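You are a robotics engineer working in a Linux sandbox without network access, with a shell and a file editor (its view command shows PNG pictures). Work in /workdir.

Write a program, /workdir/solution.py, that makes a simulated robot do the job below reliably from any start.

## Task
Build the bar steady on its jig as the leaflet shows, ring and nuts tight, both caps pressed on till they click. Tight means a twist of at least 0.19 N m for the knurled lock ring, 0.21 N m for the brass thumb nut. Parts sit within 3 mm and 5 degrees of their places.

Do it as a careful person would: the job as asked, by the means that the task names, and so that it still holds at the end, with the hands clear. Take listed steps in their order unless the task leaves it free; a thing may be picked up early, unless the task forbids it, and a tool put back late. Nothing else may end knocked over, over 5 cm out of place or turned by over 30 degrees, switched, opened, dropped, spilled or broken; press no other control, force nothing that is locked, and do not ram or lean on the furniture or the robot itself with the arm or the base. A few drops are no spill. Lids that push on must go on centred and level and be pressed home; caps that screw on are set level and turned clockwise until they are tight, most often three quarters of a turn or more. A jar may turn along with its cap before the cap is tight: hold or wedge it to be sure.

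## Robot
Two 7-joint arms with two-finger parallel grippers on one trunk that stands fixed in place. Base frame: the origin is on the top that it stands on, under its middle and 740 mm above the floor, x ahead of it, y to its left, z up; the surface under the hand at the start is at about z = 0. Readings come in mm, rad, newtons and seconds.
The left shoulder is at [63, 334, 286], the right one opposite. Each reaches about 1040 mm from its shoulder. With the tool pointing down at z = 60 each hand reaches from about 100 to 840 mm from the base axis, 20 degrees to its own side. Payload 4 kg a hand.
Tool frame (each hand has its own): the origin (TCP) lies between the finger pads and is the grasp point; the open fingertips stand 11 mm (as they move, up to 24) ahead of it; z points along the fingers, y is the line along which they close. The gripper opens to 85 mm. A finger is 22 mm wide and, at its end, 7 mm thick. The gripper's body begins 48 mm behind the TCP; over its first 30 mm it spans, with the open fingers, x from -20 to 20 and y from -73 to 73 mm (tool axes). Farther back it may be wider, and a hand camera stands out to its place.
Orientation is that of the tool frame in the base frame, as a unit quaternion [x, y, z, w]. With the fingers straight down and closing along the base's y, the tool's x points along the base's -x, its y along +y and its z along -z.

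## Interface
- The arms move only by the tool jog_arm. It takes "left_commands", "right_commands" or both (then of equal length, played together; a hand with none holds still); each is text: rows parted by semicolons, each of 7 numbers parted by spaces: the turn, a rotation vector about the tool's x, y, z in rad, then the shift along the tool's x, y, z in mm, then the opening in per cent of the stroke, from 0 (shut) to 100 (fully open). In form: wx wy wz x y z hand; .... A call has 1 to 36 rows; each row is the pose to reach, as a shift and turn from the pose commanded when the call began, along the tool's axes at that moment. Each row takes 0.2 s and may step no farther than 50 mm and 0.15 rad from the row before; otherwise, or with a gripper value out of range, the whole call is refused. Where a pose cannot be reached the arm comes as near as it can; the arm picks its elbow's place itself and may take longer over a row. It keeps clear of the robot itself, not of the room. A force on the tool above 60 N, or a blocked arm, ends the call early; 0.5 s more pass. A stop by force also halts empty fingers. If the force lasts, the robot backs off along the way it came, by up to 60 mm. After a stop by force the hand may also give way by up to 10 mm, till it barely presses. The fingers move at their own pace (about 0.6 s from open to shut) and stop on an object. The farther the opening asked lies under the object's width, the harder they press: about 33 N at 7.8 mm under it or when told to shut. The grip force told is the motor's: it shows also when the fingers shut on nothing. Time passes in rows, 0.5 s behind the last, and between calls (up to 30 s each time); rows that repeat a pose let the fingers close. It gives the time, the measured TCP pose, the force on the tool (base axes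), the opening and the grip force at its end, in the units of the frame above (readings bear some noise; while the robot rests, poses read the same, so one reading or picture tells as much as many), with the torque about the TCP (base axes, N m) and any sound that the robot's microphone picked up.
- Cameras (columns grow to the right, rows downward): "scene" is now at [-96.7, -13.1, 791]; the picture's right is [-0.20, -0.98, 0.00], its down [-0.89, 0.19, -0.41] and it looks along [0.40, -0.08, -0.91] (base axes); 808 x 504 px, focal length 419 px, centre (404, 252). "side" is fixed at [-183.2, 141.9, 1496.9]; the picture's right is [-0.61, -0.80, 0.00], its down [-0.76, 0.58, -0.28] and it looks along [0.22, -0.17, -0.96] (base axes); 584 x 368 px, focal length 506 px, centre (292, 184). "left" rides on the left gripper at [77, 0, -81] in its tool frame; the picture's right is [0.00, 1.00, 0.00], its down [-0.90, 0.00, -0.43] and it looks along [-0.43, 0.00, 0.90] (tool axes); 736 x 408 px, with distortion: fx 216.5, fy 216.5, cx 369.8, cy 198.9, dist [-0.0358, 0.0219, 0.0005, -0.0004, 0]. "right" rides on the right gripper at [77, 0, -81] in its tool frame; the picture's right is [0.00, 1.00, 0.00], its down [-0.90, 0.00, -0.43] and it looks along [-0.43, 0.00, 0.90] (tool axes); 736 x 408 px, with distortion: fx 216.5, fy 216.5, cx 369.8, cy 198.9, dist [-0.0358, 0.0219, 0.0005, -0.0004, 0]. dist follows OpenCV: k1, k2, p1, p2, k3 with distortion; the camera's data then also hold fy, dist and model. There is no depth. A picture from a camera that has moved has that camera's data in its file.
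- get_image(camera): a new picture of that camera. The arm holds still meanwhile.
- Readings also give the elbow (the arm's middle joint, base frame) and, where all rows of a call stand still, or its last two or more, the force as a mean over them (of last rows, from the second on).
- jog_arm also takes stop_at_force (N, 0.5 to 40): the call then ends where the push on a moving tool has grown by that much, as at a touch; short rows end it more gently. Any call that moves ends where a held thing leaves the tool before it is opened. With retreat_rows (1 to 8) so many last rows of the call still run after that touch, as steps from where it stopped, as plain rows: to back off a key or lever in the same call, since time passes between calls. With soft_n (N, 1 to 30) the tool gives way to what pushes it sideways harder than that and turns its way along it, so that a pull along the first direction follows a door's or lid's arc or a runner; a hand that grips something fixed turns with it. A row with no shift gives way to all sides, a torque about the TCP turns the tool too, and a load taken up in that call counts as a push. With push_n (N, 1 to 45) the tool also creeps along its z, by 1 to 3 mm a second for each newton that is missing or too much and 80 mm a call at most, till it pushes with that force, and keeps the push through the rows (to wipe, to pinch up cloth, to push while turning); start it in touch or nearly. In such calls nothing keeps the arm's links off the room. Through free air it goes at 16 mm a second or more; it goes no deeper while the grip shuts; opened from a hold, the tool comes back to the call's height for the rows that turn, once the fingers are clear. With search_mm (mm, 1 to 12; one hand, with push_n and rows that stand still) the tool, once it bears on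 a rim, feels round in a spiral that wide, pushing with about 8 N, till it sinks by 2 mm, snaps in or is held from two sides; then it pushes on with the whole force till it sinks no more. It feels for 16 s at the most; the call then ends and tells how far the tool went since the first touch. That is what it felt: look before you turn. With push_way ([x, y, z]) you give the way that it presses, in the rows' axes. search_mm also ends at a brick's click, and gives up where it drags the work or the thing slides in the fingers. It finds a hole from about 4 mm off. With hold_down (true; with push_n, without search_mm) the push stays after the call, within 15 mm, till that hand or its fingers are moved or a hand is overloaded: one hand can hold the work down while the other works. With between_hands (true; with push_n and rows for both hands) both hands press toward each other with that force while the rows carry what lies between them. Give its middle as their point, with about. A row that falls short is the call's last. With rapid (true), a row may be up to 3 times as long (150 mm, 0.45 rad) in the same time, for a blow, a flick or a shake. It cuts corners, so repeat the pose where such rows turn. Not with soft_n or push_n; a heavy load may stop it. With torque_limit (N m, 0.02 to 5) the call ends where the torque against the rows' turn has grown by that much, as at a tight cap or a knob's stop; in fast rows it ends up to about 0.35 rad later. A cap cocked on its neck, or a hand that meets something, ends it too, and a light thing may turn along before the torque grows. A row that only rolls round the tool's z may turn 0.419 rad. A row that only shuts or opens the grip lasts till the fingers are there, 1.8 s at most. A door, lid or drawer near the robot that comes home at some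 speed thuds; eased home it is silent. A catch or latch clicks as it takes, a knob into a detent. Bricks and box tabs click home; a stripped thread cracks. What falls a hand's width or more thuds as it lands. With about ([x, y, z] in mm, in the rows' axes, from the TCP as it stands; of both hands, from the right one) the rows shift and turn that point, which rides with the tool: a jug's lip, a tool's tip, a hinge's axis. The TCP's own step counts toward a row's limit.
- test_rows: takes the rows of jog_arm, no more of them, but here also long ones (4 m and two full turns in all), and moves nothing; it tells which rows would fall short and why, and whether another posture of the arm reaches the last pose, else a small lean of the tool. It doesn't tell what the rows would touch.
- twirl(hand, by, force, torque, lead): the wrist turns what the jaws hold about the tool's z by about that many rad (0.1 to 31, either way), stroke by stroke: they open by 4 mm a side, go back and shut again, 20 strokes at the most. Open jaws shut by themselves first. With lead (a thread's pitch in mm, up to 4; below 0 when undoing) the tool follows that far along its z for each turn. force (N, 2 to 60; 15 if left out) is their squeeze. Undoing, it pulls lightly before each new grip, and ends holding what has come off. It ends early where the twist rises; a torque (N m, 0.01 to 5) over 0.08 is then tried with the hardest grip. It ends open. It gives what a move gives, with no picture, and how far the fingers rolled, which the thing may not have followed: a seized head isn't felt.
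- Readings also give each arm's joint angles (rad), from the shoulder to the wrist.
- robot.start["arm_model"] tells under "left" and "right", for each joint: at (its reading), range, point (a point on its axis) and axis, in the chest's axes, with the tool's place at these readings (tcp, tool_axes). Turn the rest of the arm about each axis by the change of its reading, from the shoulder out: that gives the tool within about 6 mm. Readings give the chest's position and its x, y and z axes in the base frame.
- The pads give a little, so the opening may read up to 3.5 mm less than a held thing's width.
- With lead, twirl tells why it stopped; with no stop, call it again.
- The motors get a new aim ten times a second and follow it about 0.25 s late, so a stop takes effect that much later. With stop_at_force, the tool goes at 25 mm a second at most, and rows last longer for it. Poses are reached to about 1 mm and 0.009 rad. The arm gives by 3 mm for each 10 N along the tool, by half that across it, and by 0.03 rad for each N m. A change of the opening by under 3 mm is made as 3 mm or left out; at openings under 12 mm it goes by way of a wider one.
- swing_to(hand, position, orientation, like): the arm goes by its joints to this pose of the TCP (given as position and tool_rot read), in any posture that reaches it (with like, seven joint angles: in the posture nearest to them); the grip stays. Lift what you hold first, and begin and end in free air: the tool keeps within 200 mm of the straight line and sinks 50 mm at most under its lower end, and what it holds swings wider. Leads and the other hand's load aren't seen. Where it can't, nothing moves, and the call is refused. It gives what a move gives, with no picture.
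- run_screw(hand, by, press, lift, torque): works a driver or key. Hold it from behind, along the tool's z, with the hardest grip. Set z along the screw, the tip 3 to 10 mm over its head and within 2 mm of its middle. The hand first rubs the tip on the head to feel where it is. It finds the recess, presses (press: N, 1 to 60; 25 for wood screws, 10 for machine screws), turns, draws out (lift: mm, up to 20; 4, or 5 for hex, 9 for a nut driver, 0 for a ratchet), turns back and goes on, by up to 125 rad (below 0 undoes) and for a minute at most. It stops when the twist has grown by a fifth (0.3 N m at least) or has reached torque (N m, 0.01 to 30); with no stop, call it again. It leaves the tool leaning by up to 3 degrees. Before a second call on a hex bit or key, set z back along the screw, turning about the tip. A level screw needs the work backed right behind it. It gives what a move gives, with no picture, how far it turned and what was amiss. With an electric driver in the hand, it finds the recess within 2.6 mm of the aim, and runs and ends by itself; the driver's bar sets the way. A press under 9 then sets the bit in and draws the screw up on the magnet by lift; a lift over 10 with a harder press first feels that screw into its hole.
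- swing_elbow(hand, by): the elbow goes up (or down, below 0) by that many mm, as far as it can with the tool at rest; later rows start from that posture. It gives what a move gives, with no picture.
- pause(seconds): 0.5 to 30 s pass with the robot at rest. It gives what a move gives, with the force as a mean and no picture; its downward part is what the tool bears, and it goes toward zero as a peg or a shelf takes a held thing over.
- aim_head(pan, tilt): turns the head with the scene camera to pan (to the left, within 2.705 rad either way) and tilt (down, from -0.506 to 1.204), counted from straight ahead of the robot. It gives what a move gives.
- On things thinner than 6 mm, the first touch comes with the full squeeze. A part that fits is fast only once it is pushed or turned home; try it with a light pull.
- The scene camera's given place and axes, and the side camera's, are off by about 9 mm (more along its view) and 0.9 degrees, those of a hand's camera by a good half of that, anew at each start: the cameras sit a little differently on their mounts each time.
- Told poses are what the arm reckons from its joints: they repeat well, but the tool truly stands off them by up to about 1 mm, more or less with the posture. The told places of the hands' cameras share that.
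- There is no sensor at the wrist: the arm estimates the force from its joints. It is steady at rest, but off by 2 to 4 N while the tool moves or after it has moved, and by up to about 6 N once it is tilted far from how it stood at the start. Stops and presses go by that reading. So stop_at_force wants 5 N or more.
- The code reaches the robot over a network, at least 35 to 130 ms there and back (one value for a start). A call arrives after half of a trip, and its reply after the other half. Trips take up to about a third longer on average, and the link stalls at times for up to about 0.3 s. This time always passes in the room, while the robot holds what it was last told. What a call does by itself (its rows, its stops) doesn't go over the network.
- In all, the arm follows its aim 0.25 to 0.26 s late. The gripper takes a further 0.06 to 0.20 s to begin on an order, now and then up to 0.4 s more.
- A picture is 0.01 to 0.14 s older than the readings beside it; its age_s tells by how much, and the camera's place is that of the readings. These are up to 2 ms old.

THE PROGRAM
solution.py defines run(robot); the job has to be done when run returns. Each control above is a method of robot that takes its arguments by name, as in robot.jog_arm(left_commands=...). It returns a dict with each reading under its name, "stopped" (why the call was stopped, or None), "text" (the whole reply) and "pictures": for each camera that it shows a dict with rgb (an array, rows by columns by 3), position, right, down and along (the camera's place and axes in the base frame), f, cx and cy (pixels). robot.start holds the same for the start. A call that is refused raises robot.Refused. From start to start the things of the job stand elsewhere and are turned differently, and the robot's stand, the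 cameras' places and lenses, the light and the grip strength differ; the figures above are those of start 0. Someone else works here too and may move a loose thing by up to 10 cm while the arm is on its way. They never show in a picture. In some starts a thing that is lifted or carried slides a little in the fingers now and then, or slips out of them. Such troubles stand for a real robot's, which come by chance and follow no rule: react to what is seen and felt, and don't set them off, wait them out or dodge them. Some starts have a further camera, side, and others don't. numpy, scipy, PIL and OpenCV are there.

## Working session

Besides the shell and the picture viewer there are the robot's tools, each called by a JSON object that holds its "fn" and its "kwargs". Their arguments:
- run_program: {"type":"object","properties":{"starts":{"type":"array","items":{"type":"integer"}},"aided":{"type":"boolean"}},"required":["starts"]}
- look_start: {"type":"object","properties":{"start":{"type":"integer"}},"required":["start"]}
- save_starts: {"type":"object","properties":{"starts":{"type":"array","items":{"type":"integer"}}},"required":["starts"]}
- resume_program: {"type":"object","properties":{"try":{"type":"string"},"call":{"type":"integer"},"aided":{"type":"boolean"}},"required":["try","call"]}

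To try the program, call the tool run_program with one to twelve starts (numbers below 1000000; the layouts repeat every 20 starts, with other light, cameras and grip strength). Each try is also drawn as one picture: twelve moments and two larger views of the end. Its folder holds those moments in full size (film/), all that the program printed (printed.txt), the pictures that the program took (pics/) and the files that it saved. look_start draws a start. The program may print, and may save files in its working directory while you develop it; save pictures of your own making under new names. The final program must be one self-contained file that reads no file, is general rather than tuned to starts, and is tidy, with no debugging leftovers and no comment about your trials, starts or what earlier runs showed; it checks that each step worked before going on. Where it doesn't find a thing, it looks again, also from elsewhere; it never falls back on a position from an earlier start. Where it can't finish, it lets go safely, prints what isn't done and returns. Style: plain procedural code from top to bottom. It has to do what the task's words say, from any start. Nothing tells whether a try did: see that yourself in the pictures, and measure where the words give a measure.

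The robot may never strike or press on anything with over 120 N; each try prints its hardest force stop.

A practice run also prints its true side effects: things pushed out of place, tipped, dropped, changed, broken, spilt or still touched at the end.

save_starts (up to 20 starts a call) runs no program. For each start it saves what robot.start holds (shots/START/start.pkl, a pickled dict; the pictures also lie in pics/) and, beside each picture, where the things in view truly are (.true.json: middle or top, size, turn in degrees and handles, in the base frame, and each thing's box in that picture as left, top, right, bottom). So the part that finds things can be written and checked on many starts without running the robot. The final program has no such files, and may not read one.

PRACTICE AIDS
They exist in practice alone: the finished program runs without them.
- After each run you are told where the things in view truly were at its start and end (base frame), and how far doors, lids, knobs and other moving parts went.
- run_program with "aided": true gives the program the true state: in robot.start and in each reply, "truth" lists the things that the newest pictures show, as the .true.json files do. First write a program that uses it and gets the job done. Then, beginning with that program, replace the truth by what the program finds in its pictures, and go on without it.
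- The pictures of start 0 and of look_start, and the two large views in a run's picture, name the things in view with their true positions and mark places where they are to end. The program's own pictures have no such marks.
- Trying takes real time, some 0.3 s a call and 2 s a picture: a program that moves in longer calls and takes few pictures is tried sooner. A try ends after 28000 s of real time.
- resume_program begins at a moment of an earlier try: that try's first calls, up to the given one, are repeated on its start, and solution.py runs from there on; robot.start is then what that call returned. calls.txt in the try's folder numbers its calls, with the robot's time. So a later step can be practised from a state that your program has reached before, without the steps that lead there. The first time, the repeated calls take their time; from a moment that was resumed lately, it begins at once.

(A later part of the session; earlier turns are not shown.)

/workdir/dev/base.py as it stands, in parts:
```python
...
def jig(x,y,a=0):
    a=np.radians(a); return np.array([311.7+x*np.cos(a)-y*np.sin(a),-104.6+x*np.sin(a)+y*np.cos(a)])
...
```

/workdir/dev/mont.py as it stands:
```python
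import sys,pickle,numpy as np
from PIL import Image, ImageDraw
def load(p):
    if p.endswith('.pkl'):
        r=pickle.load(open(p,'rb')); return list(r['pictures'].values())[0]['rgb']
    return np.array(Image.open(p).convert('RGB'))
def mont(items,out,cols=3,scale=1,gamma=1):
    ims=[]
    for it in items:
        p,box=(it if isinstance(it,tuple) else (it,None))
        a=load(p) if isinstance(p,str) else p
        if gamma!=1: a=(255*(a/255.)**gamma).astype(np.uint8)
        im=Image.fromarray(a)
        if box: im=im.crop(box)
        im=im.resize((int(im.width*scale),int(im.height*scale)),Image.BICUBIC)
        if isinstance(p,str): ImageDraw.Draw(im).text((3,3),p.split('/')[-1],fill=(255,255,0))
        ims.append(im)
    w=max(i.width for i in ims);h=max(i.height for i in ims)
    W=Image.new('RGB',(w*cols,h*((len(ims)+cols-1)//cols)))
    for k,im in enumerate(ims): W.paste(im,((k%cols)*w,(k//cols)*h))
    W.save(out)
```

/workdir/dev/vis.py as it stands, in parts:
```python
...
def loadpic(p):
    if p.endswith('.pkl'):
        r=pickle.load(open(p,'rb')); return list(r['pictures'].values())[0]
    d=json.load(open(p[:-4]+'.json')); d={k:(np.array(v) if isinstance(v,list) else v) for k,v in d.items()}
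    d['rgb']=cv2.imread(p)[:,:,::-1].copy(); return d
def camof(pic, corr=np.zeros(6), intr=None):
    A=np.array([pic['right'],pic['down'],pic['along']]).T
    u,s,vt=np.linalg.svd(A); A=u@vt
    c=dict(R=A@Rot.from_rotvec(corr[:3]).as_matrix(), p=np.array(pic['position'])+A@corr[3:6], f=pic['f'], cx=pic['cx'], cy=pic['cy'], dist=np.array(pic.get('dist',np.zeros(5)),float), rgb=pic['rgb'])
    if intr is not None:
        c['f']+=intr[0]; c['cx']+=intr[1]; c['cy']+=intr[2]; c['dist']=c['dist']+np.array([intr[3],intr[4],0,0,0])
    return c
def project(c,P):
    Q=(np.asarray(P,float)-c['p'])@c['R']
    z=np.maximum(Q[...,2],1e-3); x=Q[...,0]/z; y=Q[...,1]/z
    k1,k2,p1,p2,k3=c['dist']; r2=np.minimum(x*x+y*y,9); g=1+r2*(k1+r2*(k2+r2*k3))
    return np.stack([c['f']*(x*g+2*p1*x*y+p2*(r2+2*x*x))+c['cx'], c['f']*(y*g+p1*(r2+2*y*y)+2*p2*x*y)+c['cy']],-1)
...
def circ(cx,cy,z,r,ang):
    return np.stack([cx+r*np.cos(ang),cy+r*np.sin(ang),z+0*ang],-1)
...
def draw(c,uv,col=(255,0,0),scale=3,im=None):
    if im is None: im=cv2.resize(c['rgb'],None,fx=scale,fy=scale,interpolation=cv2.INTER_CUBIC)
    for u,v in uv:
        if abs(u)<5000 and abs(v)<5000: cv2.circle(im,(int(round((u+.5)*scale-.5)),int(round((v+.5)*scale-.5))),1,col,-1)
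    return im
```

```bash
cd /workdir && python3 - <<'EOF'
import pickle,json,numpy as np
np.set_printoptions(precision=3,suppress=True,linewidth=200)
for k in range(20):
    s=pickle.load(open(f'shots/{k}/start.pkl','rb'))
    print(k,s['left_position'],s['left_tool_rot'],s['left_joint angles'],s['right_position'],s['right_joint angles'],s['chest position'],s['arm_model']['left']['point'][0],s['arm_model']['left']['axis'][0],s['arm_model']['right']['axis'][0], list(s['pictures']))
EOF
```

```text
0 [376.5, -7.5, 256.9] [-0.001, 1.0, 0.001, -0.001] [0.592, 0.435, -0.335, 1.496, 0.147, 1.239, 2.194] [425.7, -620.5, 290.7] [-0.504, 0.394, 0.255, 1.422, -0.099, 1.337, -2.377] [-0.1, 0.1, 285.9] [60.0, 330.0, -128.3] [0.0, 0.0, -1.0] [0.0, 0.0, 1.0] ['scene', 'right', 'left', 'side']
1 [541.7, -36.7, 294.2] [0.0, 1.0, 0.001, 0.0] [0.581, 0.777, -0.192, 0.752, 0.134, 1.623, 2.429] [411.1, -629.9, 270.4] [-0.571, 0.394, 0.204, 1.485, -0.082, 1.271, -2.356] [-0.1, -0.1, 285.7] [60.0, 330.0, -128.3] [0.0, 0.0, -1.0] [0.0, 0.0, 1.0] ['scene', 'right', 'left', 'side']
2 [372.7, -53.6, 347.2] [0.0, 1.0, -0.001, 0.001] [0.916, 0.44, 0.056, 1.161, -0.024, 1.538, 2.276] [425.5, -487.8, 304.8] [0.197, 0.265, 0.794, 1.628, -0.195, 1.328, -2.513] [0.1, -0.1, 285.8] [60.0, 330.0, -128.3] [0.0, 0.0, -1.0] [0.0, 0.0, 1.0] ['scene', 'right', 'left', 'side']
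3 [371.3, -59.5, 339.8] [0.0, 1.0, -0.001, 0.0] [0.944, 0.452, 0.089, 1.166, -0.038, 1.524, 2.278] [457.0, -526.9, 340.8] [0.07, 0.367, 0.796, 1.391, -0.26, 1.491, -2.428] [-0.1, 0.1, 285.9] [60.0, 330.0, -128.3] [0.0, 0.0, -1.0] [0.0, 0.0, 1.0] ['scene', 'right', 'left', 'side']
4 [450.9, -91.0, 255.6] [0.0, 1.0, 0.0, 0.0] [0.895, 0.677, 0.159, 1.052, -0.101, 1.419, 2.386] [411.5, -472.8, 335.5] [0.347, 0.211, 0.923, 1.604, -0.171, 1.412, -2.55] [-0.1, -0.0, 285.8] [60.0, 330.0, -128.3] [0.0, 0.0, -1.0] [0.0, 0.0, 1.0] ['scene', 'right', 'left', 'side']
5 [541.1, -48.9, 283.2] [0.0, 1.0, 0.0, 0.0] [0.6, 0.798, -0.185, 0.745, 0.133, 1.607, 2.416] [409.6, -631.4, 289.6] [-0.59, 0.38, 0.187, 1.443, -0.072, 1.323, -2.361] [-0.2, -0.0, 285.8] [60.0, 330.0, -128.3] [0.0, 0.0, -1.0] [0.0, 0.0, 1.0] ['scene', 'right', 'left', 'side']
6 [543.5, 6.4, 292.9] [0.0, 1.0, 0.0, 0.0] [0.469, 0.709, -0.284, 0.901, 0.183, 1.553, 2.45] [402.6, -528.0, 352.5] [-0.016, 0.216, 0.654, 1.503, -0.133, 1.466, -2.468] [0.0, -0.1, 285.7] [60.0, 330.0, -128.3] [0.0, 0.0, -1.0] [0.0, 0.0, 1.0] ['scene', 'right', 'left', 'side']
7 [543.3, -17.1, 326.7] [0.0, 1.0, 0.0, 0.0] [0.571, 0.745, -0.148, 0.703, 0.101, 1.698, 2.475] [381.0, -511.9, 314.4] [0.021, 0.164, 0.642, 1.684, -0.101, 1.326, -2.501] [-0.1, -0.1, 285.8] [60.0, 330.0, -128.3] [0.0, 0.0, -1.0] [0.0, 0.0, 1.0] ['scene', 'right', 'left', 'side']
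8 [540.7, -51.1, 303.4] [0.0, 1.0, 0.0, 0.0] [0.586, 0.813, -0.267, 0.661, 0.194, 1.684, 2.393] [469.8, -508.0, 320.4] [0.084, 0.377, 0.742, 1.429, -0.257, 1.431, -2.489] [0.0, 0.0, 285.8] [60.0, 330.0, -128.3] [0.0, 0.0, -1.0] [0.0, 0.0, 1.0] ['scene', 'right', 'left', 'side']
9 [375.6, -16.8, 341.2] [0.0, 1.0, 0.0, 0.0] [0.813, 0.38, -0.024, 1.274, 0.009, 1.489, 2.304] [207.0, -781.5, 287.4] [-1.031, 0.421, 0.349, 1.405, -0.143, 1.342, -1.756] [0.1, 0.0, 285.8] [60.0, 330.0, -128.3] [0.0, 0.0, -1.0] [0.0, 0.0, 1.0] ['scene', 'right', 'left', 'side']
10 [537.7, 80.6, 330.1] [-0.001, 1.0, 0.0, 0.0] [0.239, 0.613, -0.513, 1.002, 0.286, 1.588, 2.475] [441.9, -316.8, 280.8] [-0.869, 0.717, -1.599, 1.686, 0.719, 1.501, 2.344] [-0.2, -0.1, 285.9] [60.0, 330.0, -128.3] [0.0, 0.0, -1.0] [0.0, 0.0, 1.0] ['scene', 'right', 'left', 'side']
11 [536.6, -84.9, 314.6] [0.0, 1.0, 0.0, 0.0] [0.73, 0.885, 0.073, 0.456, -0.058, 1.803, 2.443] [442.9, -608.3, 277.7] [-0.407, 0.422, 0.34, 1.433, -0.141, 1.311, -2.384] [-0.1, -0.0, 285.7] [60.0, 330.0, -128.3] [0.0, 0.0, -1.0] [0.0, 0.0, 1.0] ['scene', 'right', 'left', 'side']
12 [371.7, -55.6, 251.7] [-0.001, 1.0, 0.001, -0.001] [0.702, 0.511, -0.305, 1.386, 0.155, 1.271, 2.124] [424.6, -621.6, 307.8] [-0.4, 0.393, 0.422, 1.388, -0.161, 1.393, -2.321] [-0.1, -0.1, 285.9] [60.0, 330.0, -128.3] [0.0, 0.0, -1.0] [0.0, 0.0, 1.0] ['scene', 'right', 'left', 'side']
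13 [403.6, 526.5, 314.6] [0.001, 1.0, 0.0, 0.001] [-0.005, 0.236, 0.663, 1.607, -0.148, 1.347, -2.454] [374.0, 39.5, 270.8] [0.864, 0.447, 0.002, 1.398, -0.002, 1.297, 2.279] [-0.0, -0.1, 285.7] [60.0, 330.0, -128.3] [0.0, 0.0, -1.0] [0.0, 0.0, 1.0] ['scene', 'right', 'left', 'side']
14 [368.7, -73.6, 352.7] [0.0, 1.0, 0.001, 0.0] [0.925, 0.48, 0.016, 1.08, -0.005, 1.583, 2.231] [413.3, -629.0, 288.2] [-0.576, 0.384, 0.192, 1.443, -0.073, 1.321, -2.368] [-0.0, 0.1, 285.6] [60.0, 330.0, -128.3] [0.0, 0.0, -1.0] [0.0, 0.0, 1.0] ['scene', 'right', 'left', 'side']
15 [429.2, 497.0, 332.5] [0.0, 1.0, 0.0, -0.001] [-0.014, 0.241, 0.539, 1.527, -0.124, 1.408, -2.581] [373.5, 39.2, 274.8] [0.869, 0.445, 0.009, 1.388, -0.005, 1.311, 2.281] [-0.0, -0.0, 285.7] [60.0, 330.0, -128.3] [0.0, 0.0, -1.0] [0.0, 0.0, 1.0] ['scene', 'right', 'left', 'side']
16 [373.7, -43.7, 275.3] [0.001, 1.0, 0.0, 0.0] [0.935, 0.45, 0.103, 1.379, -0.047, 1.314, 2.313] [400.3, -483.1, 296.2] [0.239, 0.206, 0.817, 1.723, -0.155, 1.281, -2.529] [-0.1, 0.0, 285.9] [60.0, 330.0, -128.3] [0.0, 0.0, -1.0] [0.0, 0.0, 1.0] ['scene', 'right', 'left', 'side']
17 [592.1, -30.9, 251.2] [0.0, 1.0, 0.0, 0.0] [0.52, 0.913, -0.264, 0.628, 0.208, 1.618, 2.468] [397.0, -540.3, 316.6] [-0.115, 0.23, 0.571, 1.593, -0.127, 1.354, -2.442] [-0.0, -0.0, 285.8] [60.0, 330.0, -128.3] [0.0, 0.0, -1.0] [0.0, 0.0, 1.0] ['scene', 'right', 'left', 'side']
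18 [417.6, 625.8, 282.5] [0.0, 1.0, 0.0, 0.0] [-0.407, 0.405, 0.429, 1.457, -0.169, 1.318, -2.292] [371.6, 56.4, 318.5] [0.89, 0.452, 0.0, 1.234, 0.0, 1.454, 2.253] [-0.1, 0.1, 285.7] [60.0, 330.0, -128.3] [0.0, 0.0, -1.0] [0.0, 0.0, 1.0] ['scene', 'right', 'left', 'side']
19 [537.6, -80.4, 293.6] [0.0, 1.0, 0.0, 0.0] [0.728, 0.855, 0.072, 0.583, -0.054, 1.703, 2.454] [407.4, -632.9, 291.0] [-0.6, 0.377, 0.178, 1.443, -0.068, 1.326, -2.36] [-0.0, 0.0, 285.5] [60.0, 330.0, -128.3] [0.0, 0.0, -1.0] [0.0, 0.0, 1.0] ['scene', 'right', 'left', 'side']
```

```bash
cd /workdir && python3 - <<'EOF'
import sys; sys.path.insert(0,'dev')
from mont import *; from vis import *
P,DV,names=pickle.load(open('tmp/cal1.pkl','rb')); print({k:round(float(v),2) for k,v in P.items()})
mont([f'shots/{k}/pics/000_side.png' for k in (0,5,9,13,15,18)],'tmp/a.png',cols=3,scale=1.1)
mont([f'shots/{k}/pics/000_{h}.png' for k,h in ((0,'left'),(0,'right'),(13,'left'),(13,'right'),(15,'left'),(15,'right'))],'tmp/b.png',cols=2,scale=1.2)
EOF
```

```text
{'jx': 310.88, 'jy': -104.42, 'jz': 12.71, 'ja': 0.0, 'ex0': -116.5, 'ex1': 95.7, 'ey': 118.47, 'sx0': -105.82, 'sx1': 84.82, 'sy': 107.75, 'sr': 5.68, 'sh': 2.64, 'px': 48.02, 'py': 18.4, 'pr': 3.68, 'ph': 5.79, 'bx': 25.05, 'by': 43.34, 'br': 4.69, 'bh': 7.16, 'qx': 69.93, 'qy': 80.94, 'qr': 8.67, 'qh': 9.36, 'tx0': -77.6, 'tx1': -66.84, 'ty': 5.43, 'c00': -0.21, 'c01': 0.21, 'c02': -0.63, 'c03': 0.5, 'c04': 0.45, 'c05': -3.72, 'c10': -0.68, 'c11': 0.11, 'c12': -0.9, 'c13': 2.15, 'c14': 0.59, 'c15': -5.28, 'i0': 0.89, 'i1': -0.69, 'i2': -0.73, 'i3': 0.28, 'i4': 0.1}
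```

View /workdir/tmp/a.png

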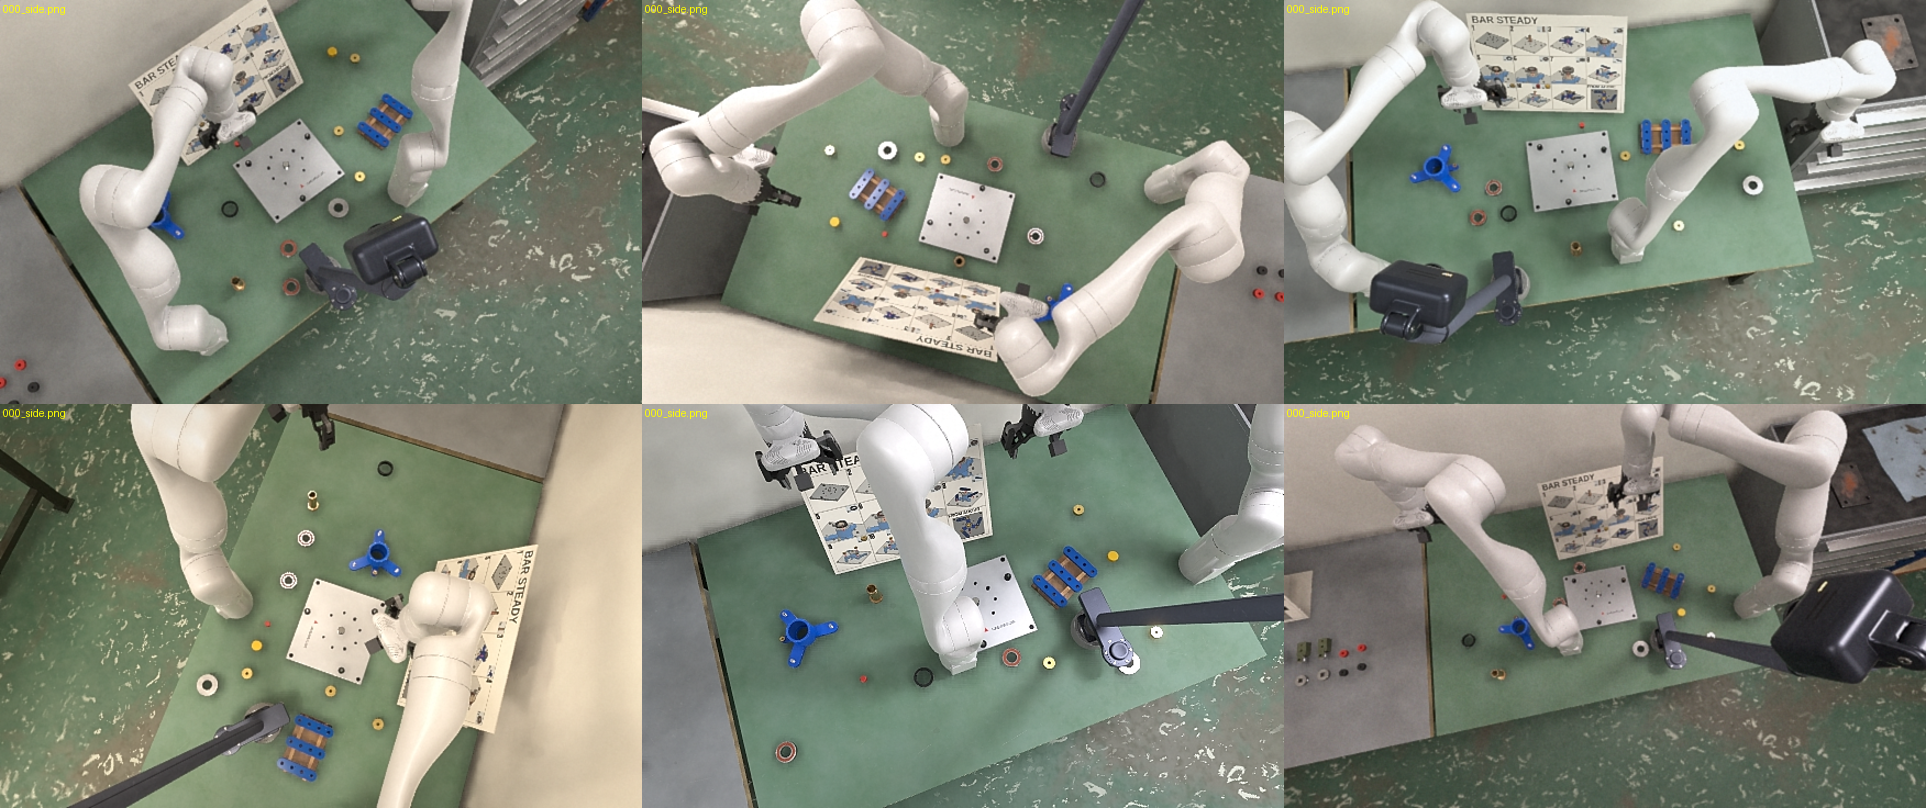

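View /workdir/tmp/b.png

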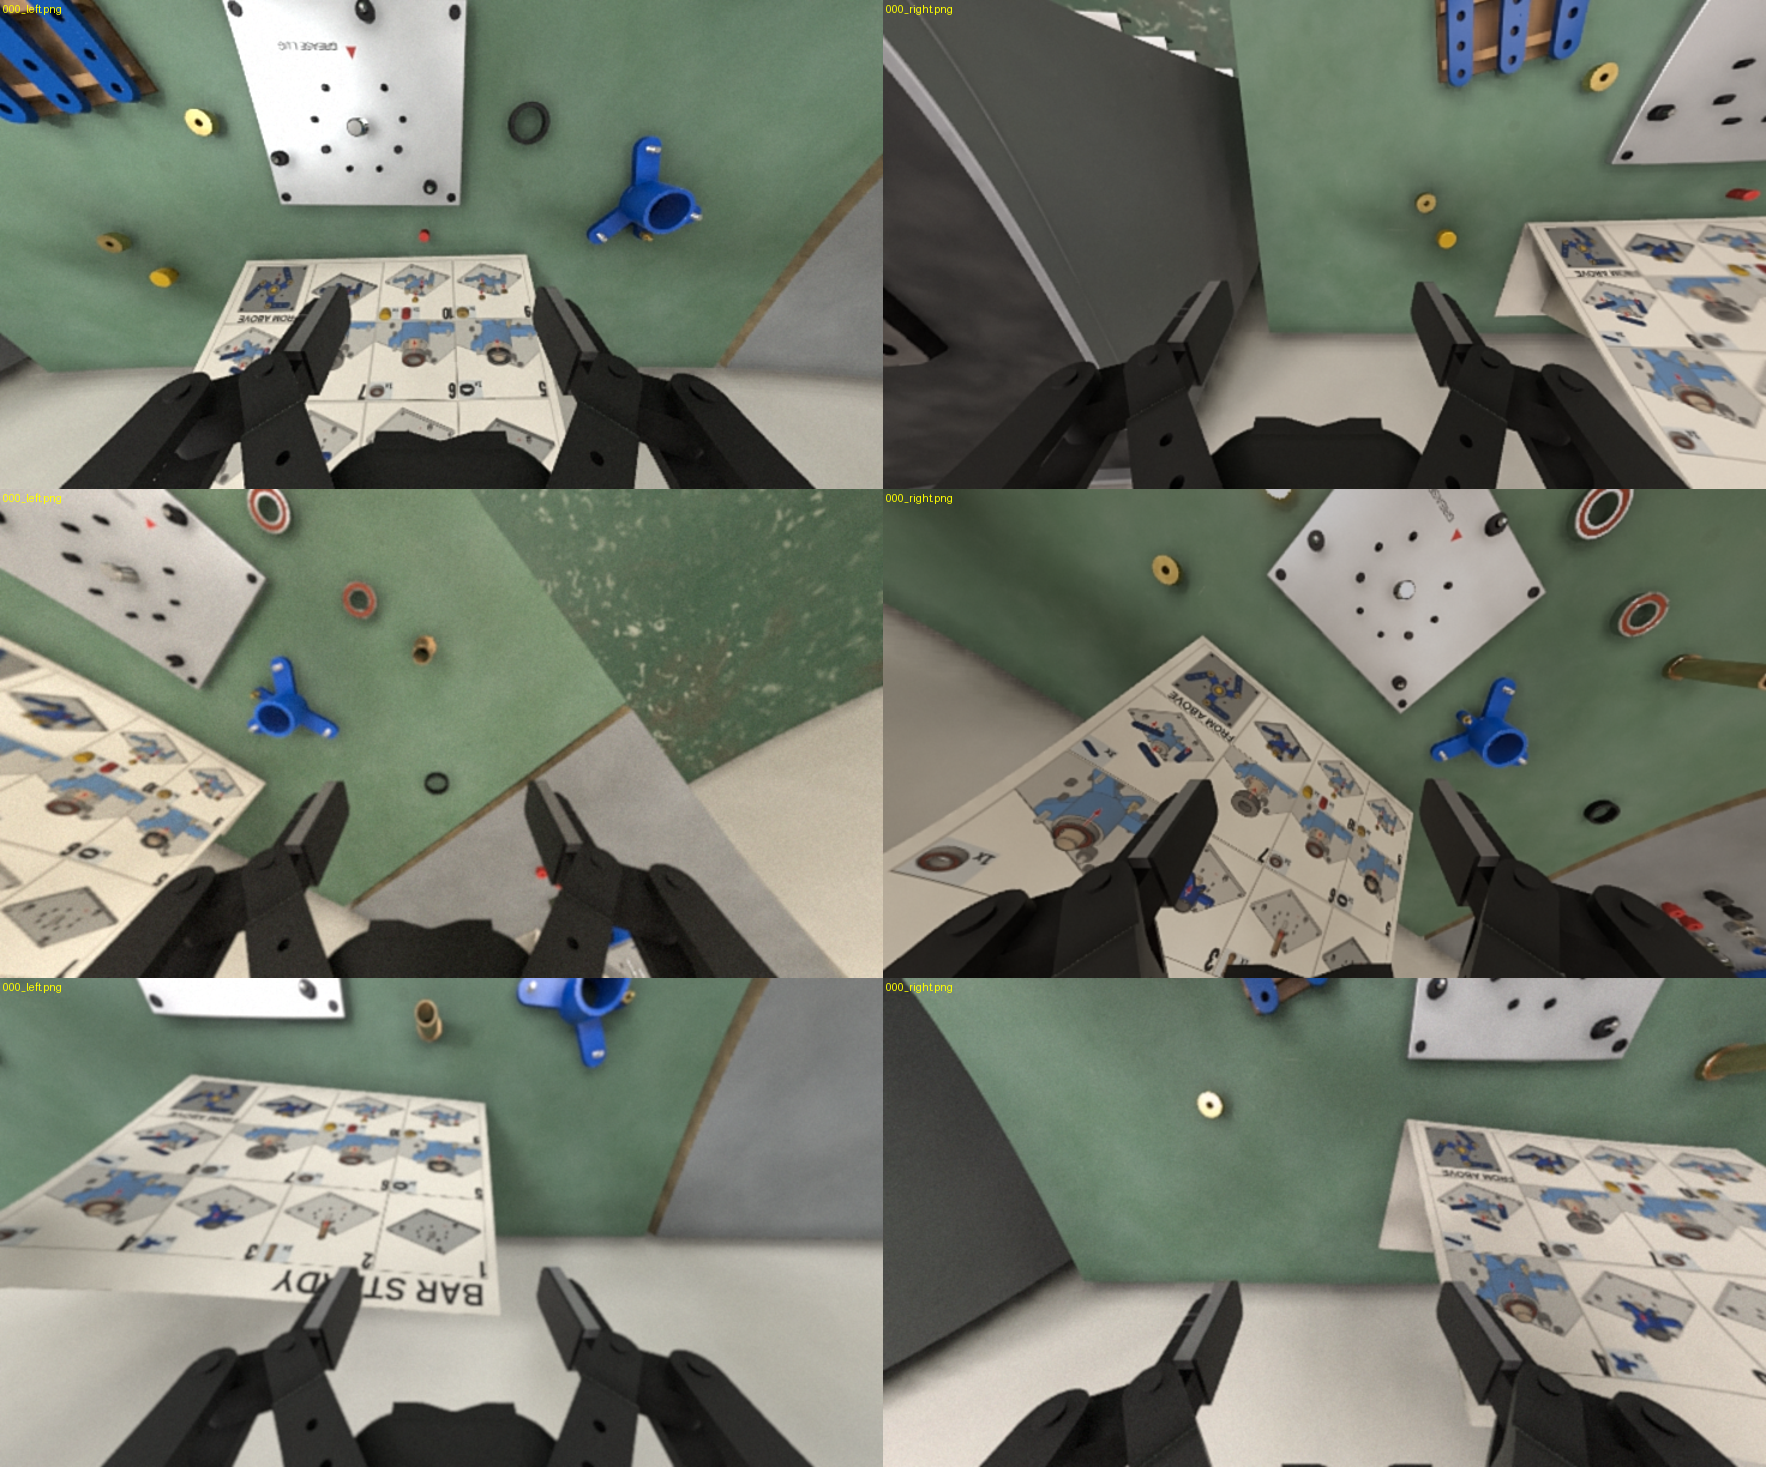

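```bash
cd /workdir && python3 - <<'EOF'
import sys; sys.path.insert(0,'dev')
from mont import *; from vis import *
for k in (0,5,9,13,15,18,11):
    s=pickle.load(open(f'shots/{k}/start.pkl','rb')); print(k,s['head pan, tilt'],s['pictures']['scene']['position'])
ims=[]
def ov(c,sc,box=None):
    im=cv2.resize(c['rgb'],None,fx=sc,fy=sc,interpolation=cv2.INTER_CUBIC)
    t=np.linspace(0,1,30)[:,None]
    for a,b,col in (((0,0,100),(-200,0,700),(255,0,0)),((0,0,100),(-150,0,700),(255,255,0)),((-70,22,105),(85,22,105),(0,255,255)),((-70,-22,105),(85,-22,105),(0,255,255))):
        draw(c,project(c,np.array(a)+t*(np.array(b)-a)),col,sc,im)
    draw(c,project(c,circ(0,0,0,50,np.linspace(0,6.28,40))),(255,0,255),sc,im)
    return im
for k in (0,5,9,13,15,18):
    s=pickle.load(open(f'shots/{k}/start.pkl','rb')); ims.append(ov(camof(s['pictures']['side']),1.1))
for n in ('mastA','mastB'):
    ims.append(ov(camof(loadpic(f'runs/004_start0/{n}.pkl')),0.87))
mont(ims,'tmp/a.png',cols=3)
mont([f'runs/004_start0/hand{n}.pkl' for n in 'ABCD'],'tmp/b.png',cols=2,scale=1.2)
EOF
```

```text
0 [-0.204, 1.152] [-96.7 -13.1 791. ]
5 [-0.358, 1.152] [-99.6 -22.7 791. ]
9 [-0.382, 1.045] [-92.1 -27.2 798.4]
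13 [0.641, 1.098] [-104.7   41.2  794.6]
15 [0.803, 1.201] [-117.9   43.6  788. ]
18 [0.621, 1.201] [-110.8   35.3  788.1]
11 [-0.401, 1.021] [-90.9 -29.3 800.3]
```

View /workdir/tmp/a.png

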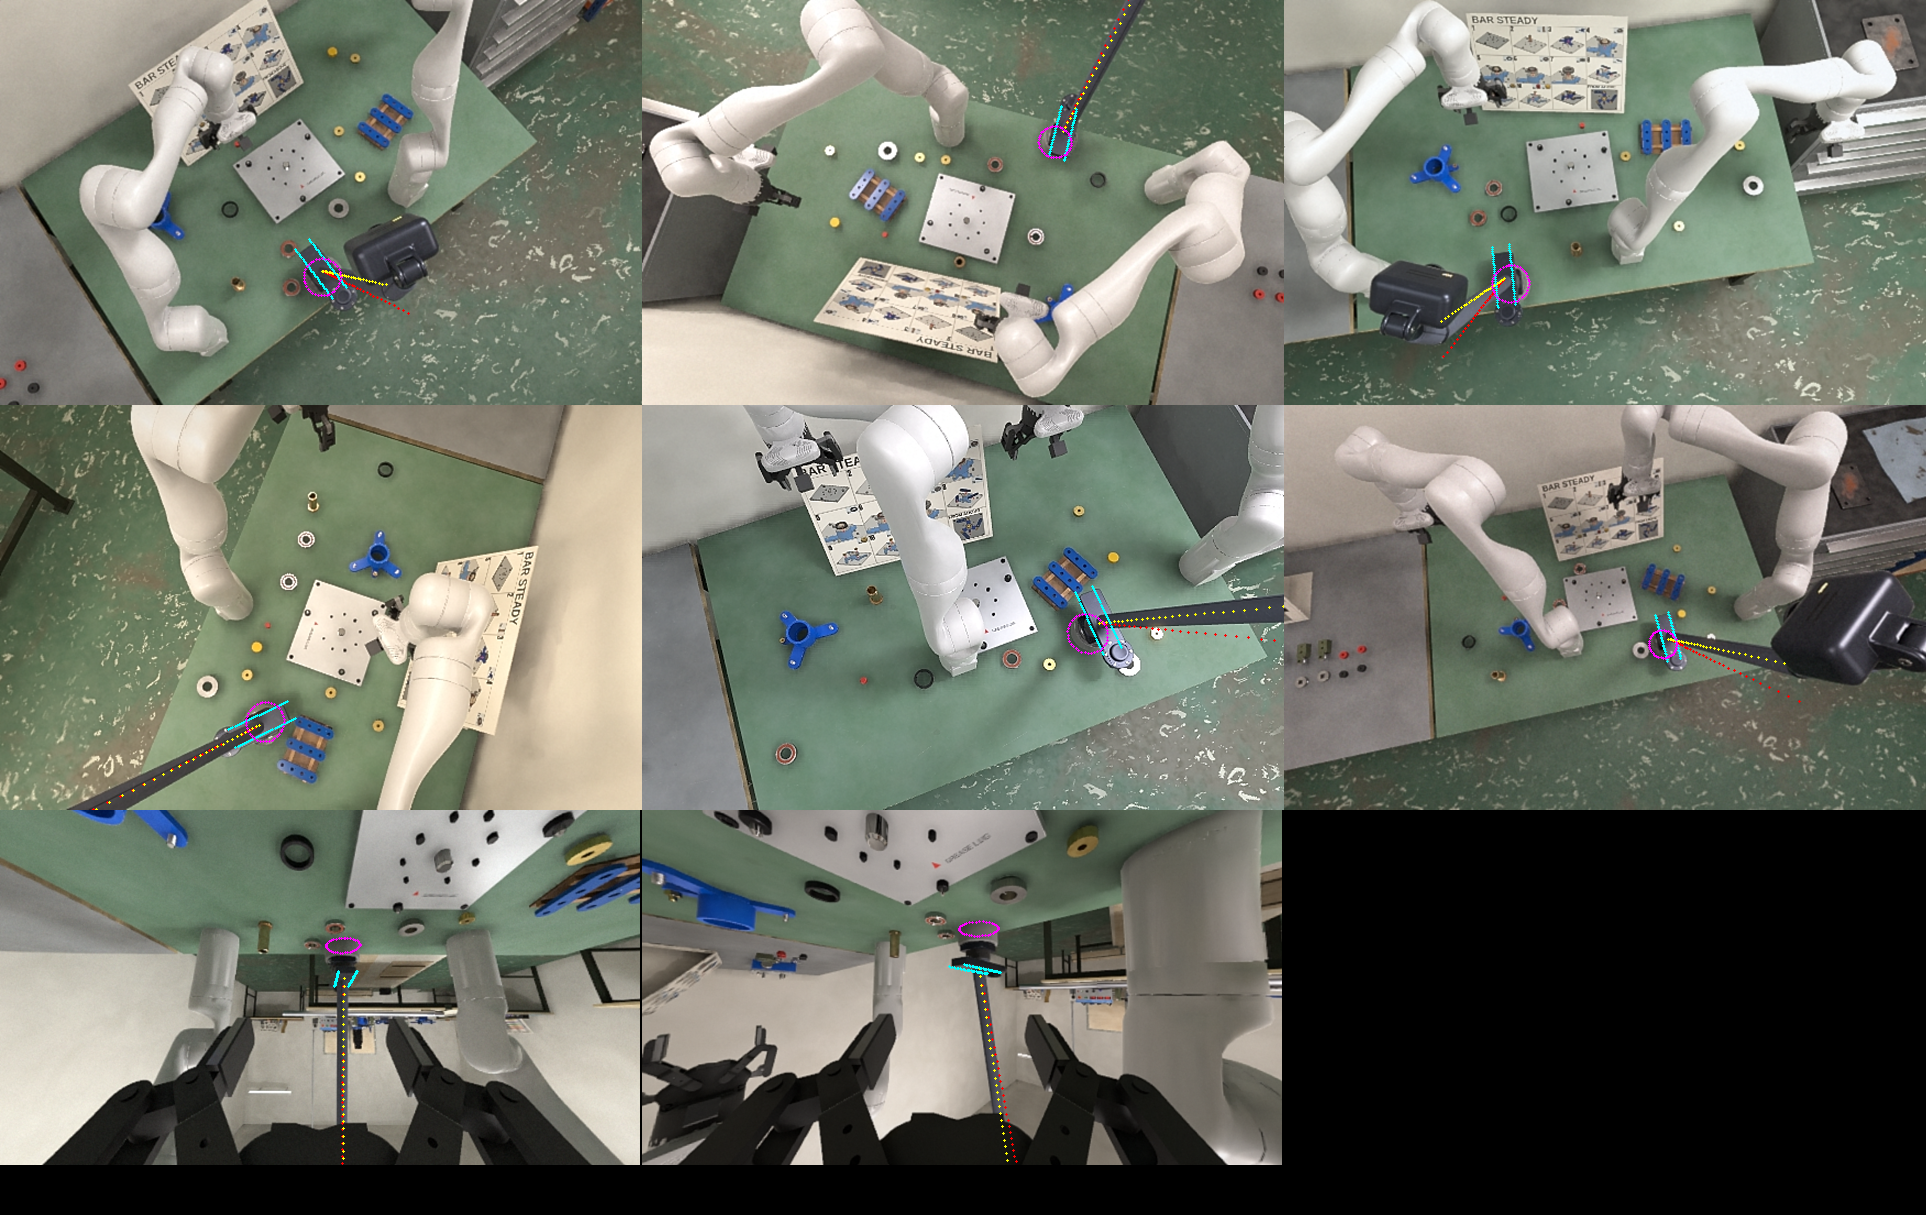

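View /workdir/tmp/b.png

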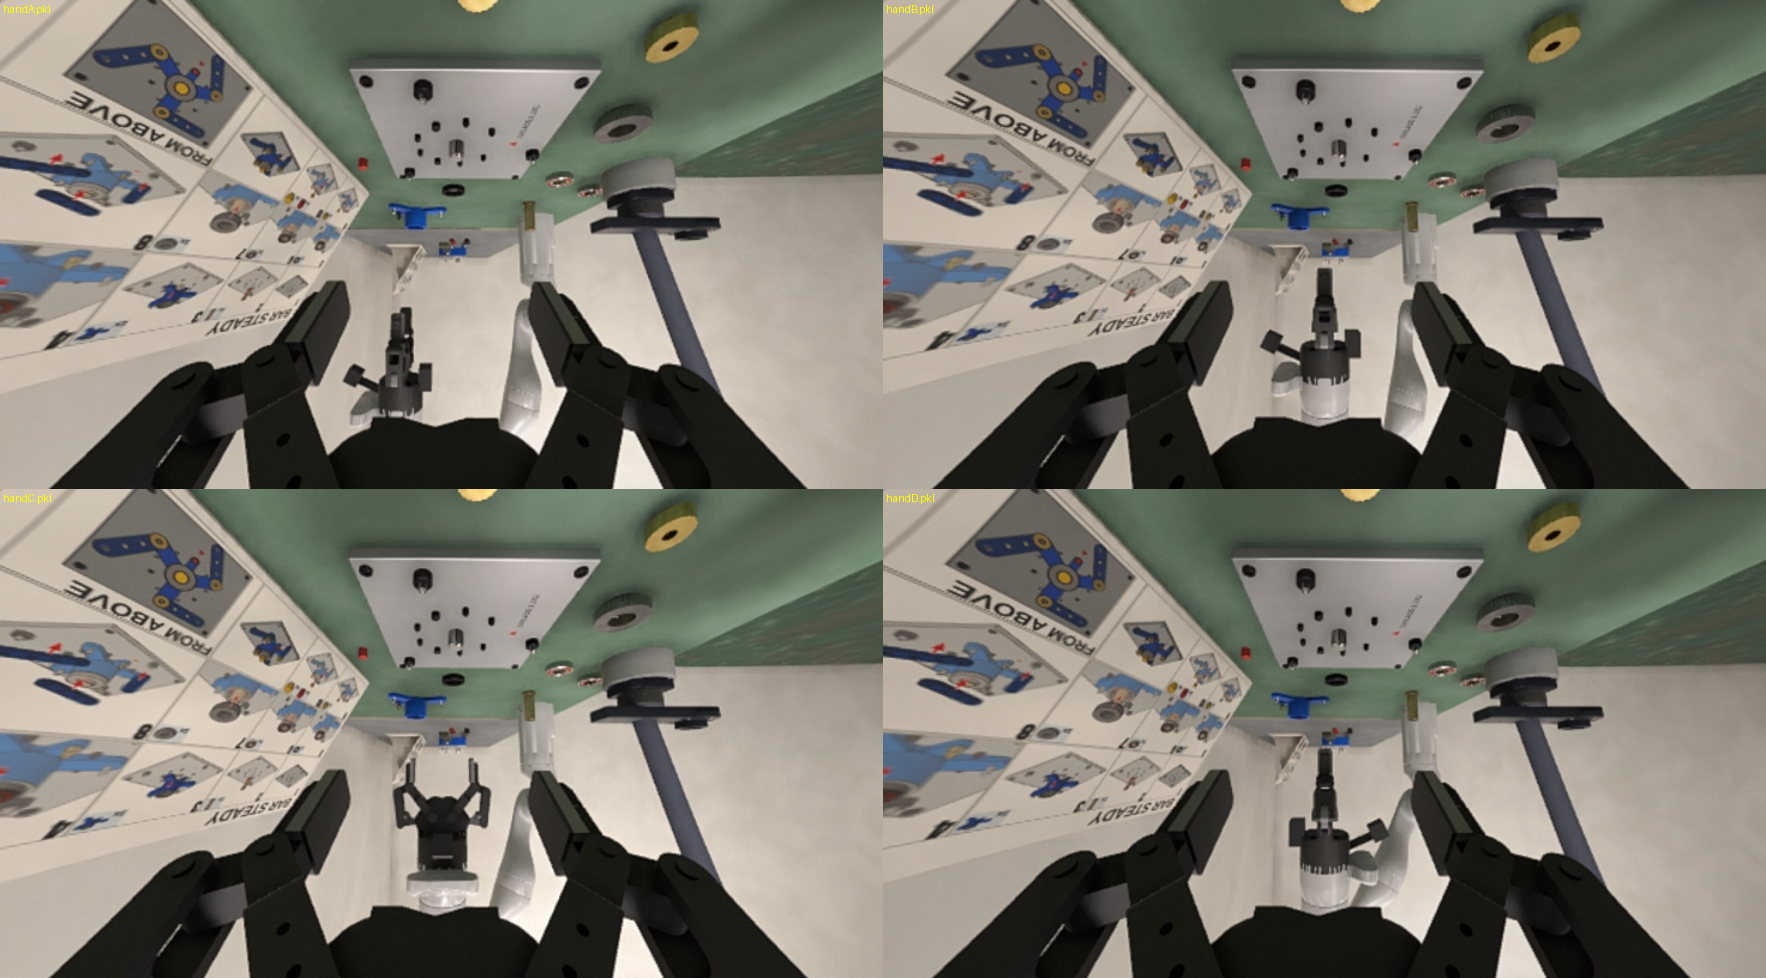

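```bash
mkdir -p /workdir/src && cd /workdir
cat > src/p0_head.py <<'EOF'
"""Builds the bar steady on its jig. Lengths are in mm, headings in degrees, joint angles in rad."""
from types import SimpleNamespace

import cv2
import numpy as np
from scipy import ndimage
from scipy.spatial.transform import Rotation

HANDS = ("left", "right")
UP = np.array([0.0, 0.0, 1.0])

# The jig in its own frame: the origin is under the post, x leads away from the red triangle.
PLATE_X, PLATE_Y, PLATE_TOP = (-116.5, 95.7), (-118.5, 118.5), 12.0
ARM_HEADINGS = (0, 120, 240)
STUD, PILLAR, NIPPLE = np.array([70.0, 0.0, 0.0]), np.array([70.0, 81.0, 0.0]), np.array([-50.0, 0.0, 0.0])
BENCH_X, BENCH_Y = (-380.0, 420.0), (-620.0, 620.0)
LEAFLET_HALF, LEAFLET_HIGH, LEAFLET_DEEP, LEAFLET_LEAN = 210.0, 265.0, 193.0, np.radians(27.0)

job = SimpleNamespace()


class Trouble(Exception):
    """A step that did not work out."""


# ---------------------------------------------------------------- frames

def about_z(degrees):
    """Rotation matrices about the vertical, for one angle or an array of them."""
    angle = np.radians(degrees)
    c, s, zero = np.cos(angle), np.sin(angle), np.zeros(np.shape(angle))
    return np.stack([c, -s, zero, s, c, zero, zero, zero, zero + 1], -1).reshape(np.shape(angle) + (3, 3))


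def about(vector):
    return Rotation.from_rotvec(vector).as_matrix()


def pointing_down(heading, tilt=0.0):
    """Tool axes with the camera toward `heading` and the fingertips leaning toward it by `tilt`."""
    return about_z(heading) @ about([0.0, -np.radians(tilt), 0.0]) @ np.diag([1.0, -1.0, -1.0])


def heading_of(axes):
    return np.degrees(np.arctan2(axes[..., 0, 1], -axes[..., 1, 1]))


def wrapped(degrees, period=360.0):
    return (degrees + period / 2) % period - period / 2


def from_frame(pose, points):
    """Points given in the frame of a pose (x, y, z, heading), in the frame around it."""
    return np.asarray(points, float) @ about_z(pose[3]).T + pose[:3]


def into_frame(pose, points):
    return (np.asarray(points, float) - pose[:3]) @ about_z(pose[3])


def on_pose(pose, inner):
    """The pose `inner`, given in the frame of `pose`, in the frame around it."""
    return np.array([*from_frame(pose, inner[:3]), pose[3] + inner[3]])


def grid(*ranges):
    return np.stack(np.meshgrid(*ranges, indexing="ij"), -1).reshape(-1, len(ranges)).astype(float)


def ring_points(radius, z, count=12, x=0.0, y=0.0):
    angle = np.linspace(0, 2 * np.pi, count, endpoint=False)
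    return np.column_stack([x + radius * np.cos(angle), y + radius * np.sin(angle), np.full(count, float(z))])


def three_times(points):
    return np.vstack([np.atleast_2d(points) @ about_z(heading).T for heading in ARM_HEADINGS])


EOF
cat > dev/t_jig.py <<'EOF'
import pickle,json,time,sys
exec(open('src/p0_head.py').read())
sys.path.insert(0,'dev'); from mont import mont
np.set_printoptions(precision=1,suppress=True,linewidth=200)
from vis import camof,project
def layers(rgb):
    a=rgb.astype(np.float32)+4
    lum=a.mean(2)
    closed=cv2.morphologyEx(lum,cv2.MORPH_CLOSE,np.ones((13,13)))
    dots=np.clip((1-lum/closed)*2.0,0,1)
    green=np.clip((a[...,1]-(a[...,0]+a[...,2])/2)/a[...,1]/0.12,0,1)
    return dots,green
ims=[]
for s in (0,3,8,13,15,17):
    st=pickle.load(open(f'shots/{s}/start.pkl','rb'))
    d,g=layers(st['pictures']['scene']['rgb'])
    ims.append(np.dstack([d*255,g*255,0*d]).astype(np.uint8))
mont(ims,'tmp/a.png',cols=3,scale=.8)
EOF
python3 dev/t_jig.py
```

```text
(no output)
```

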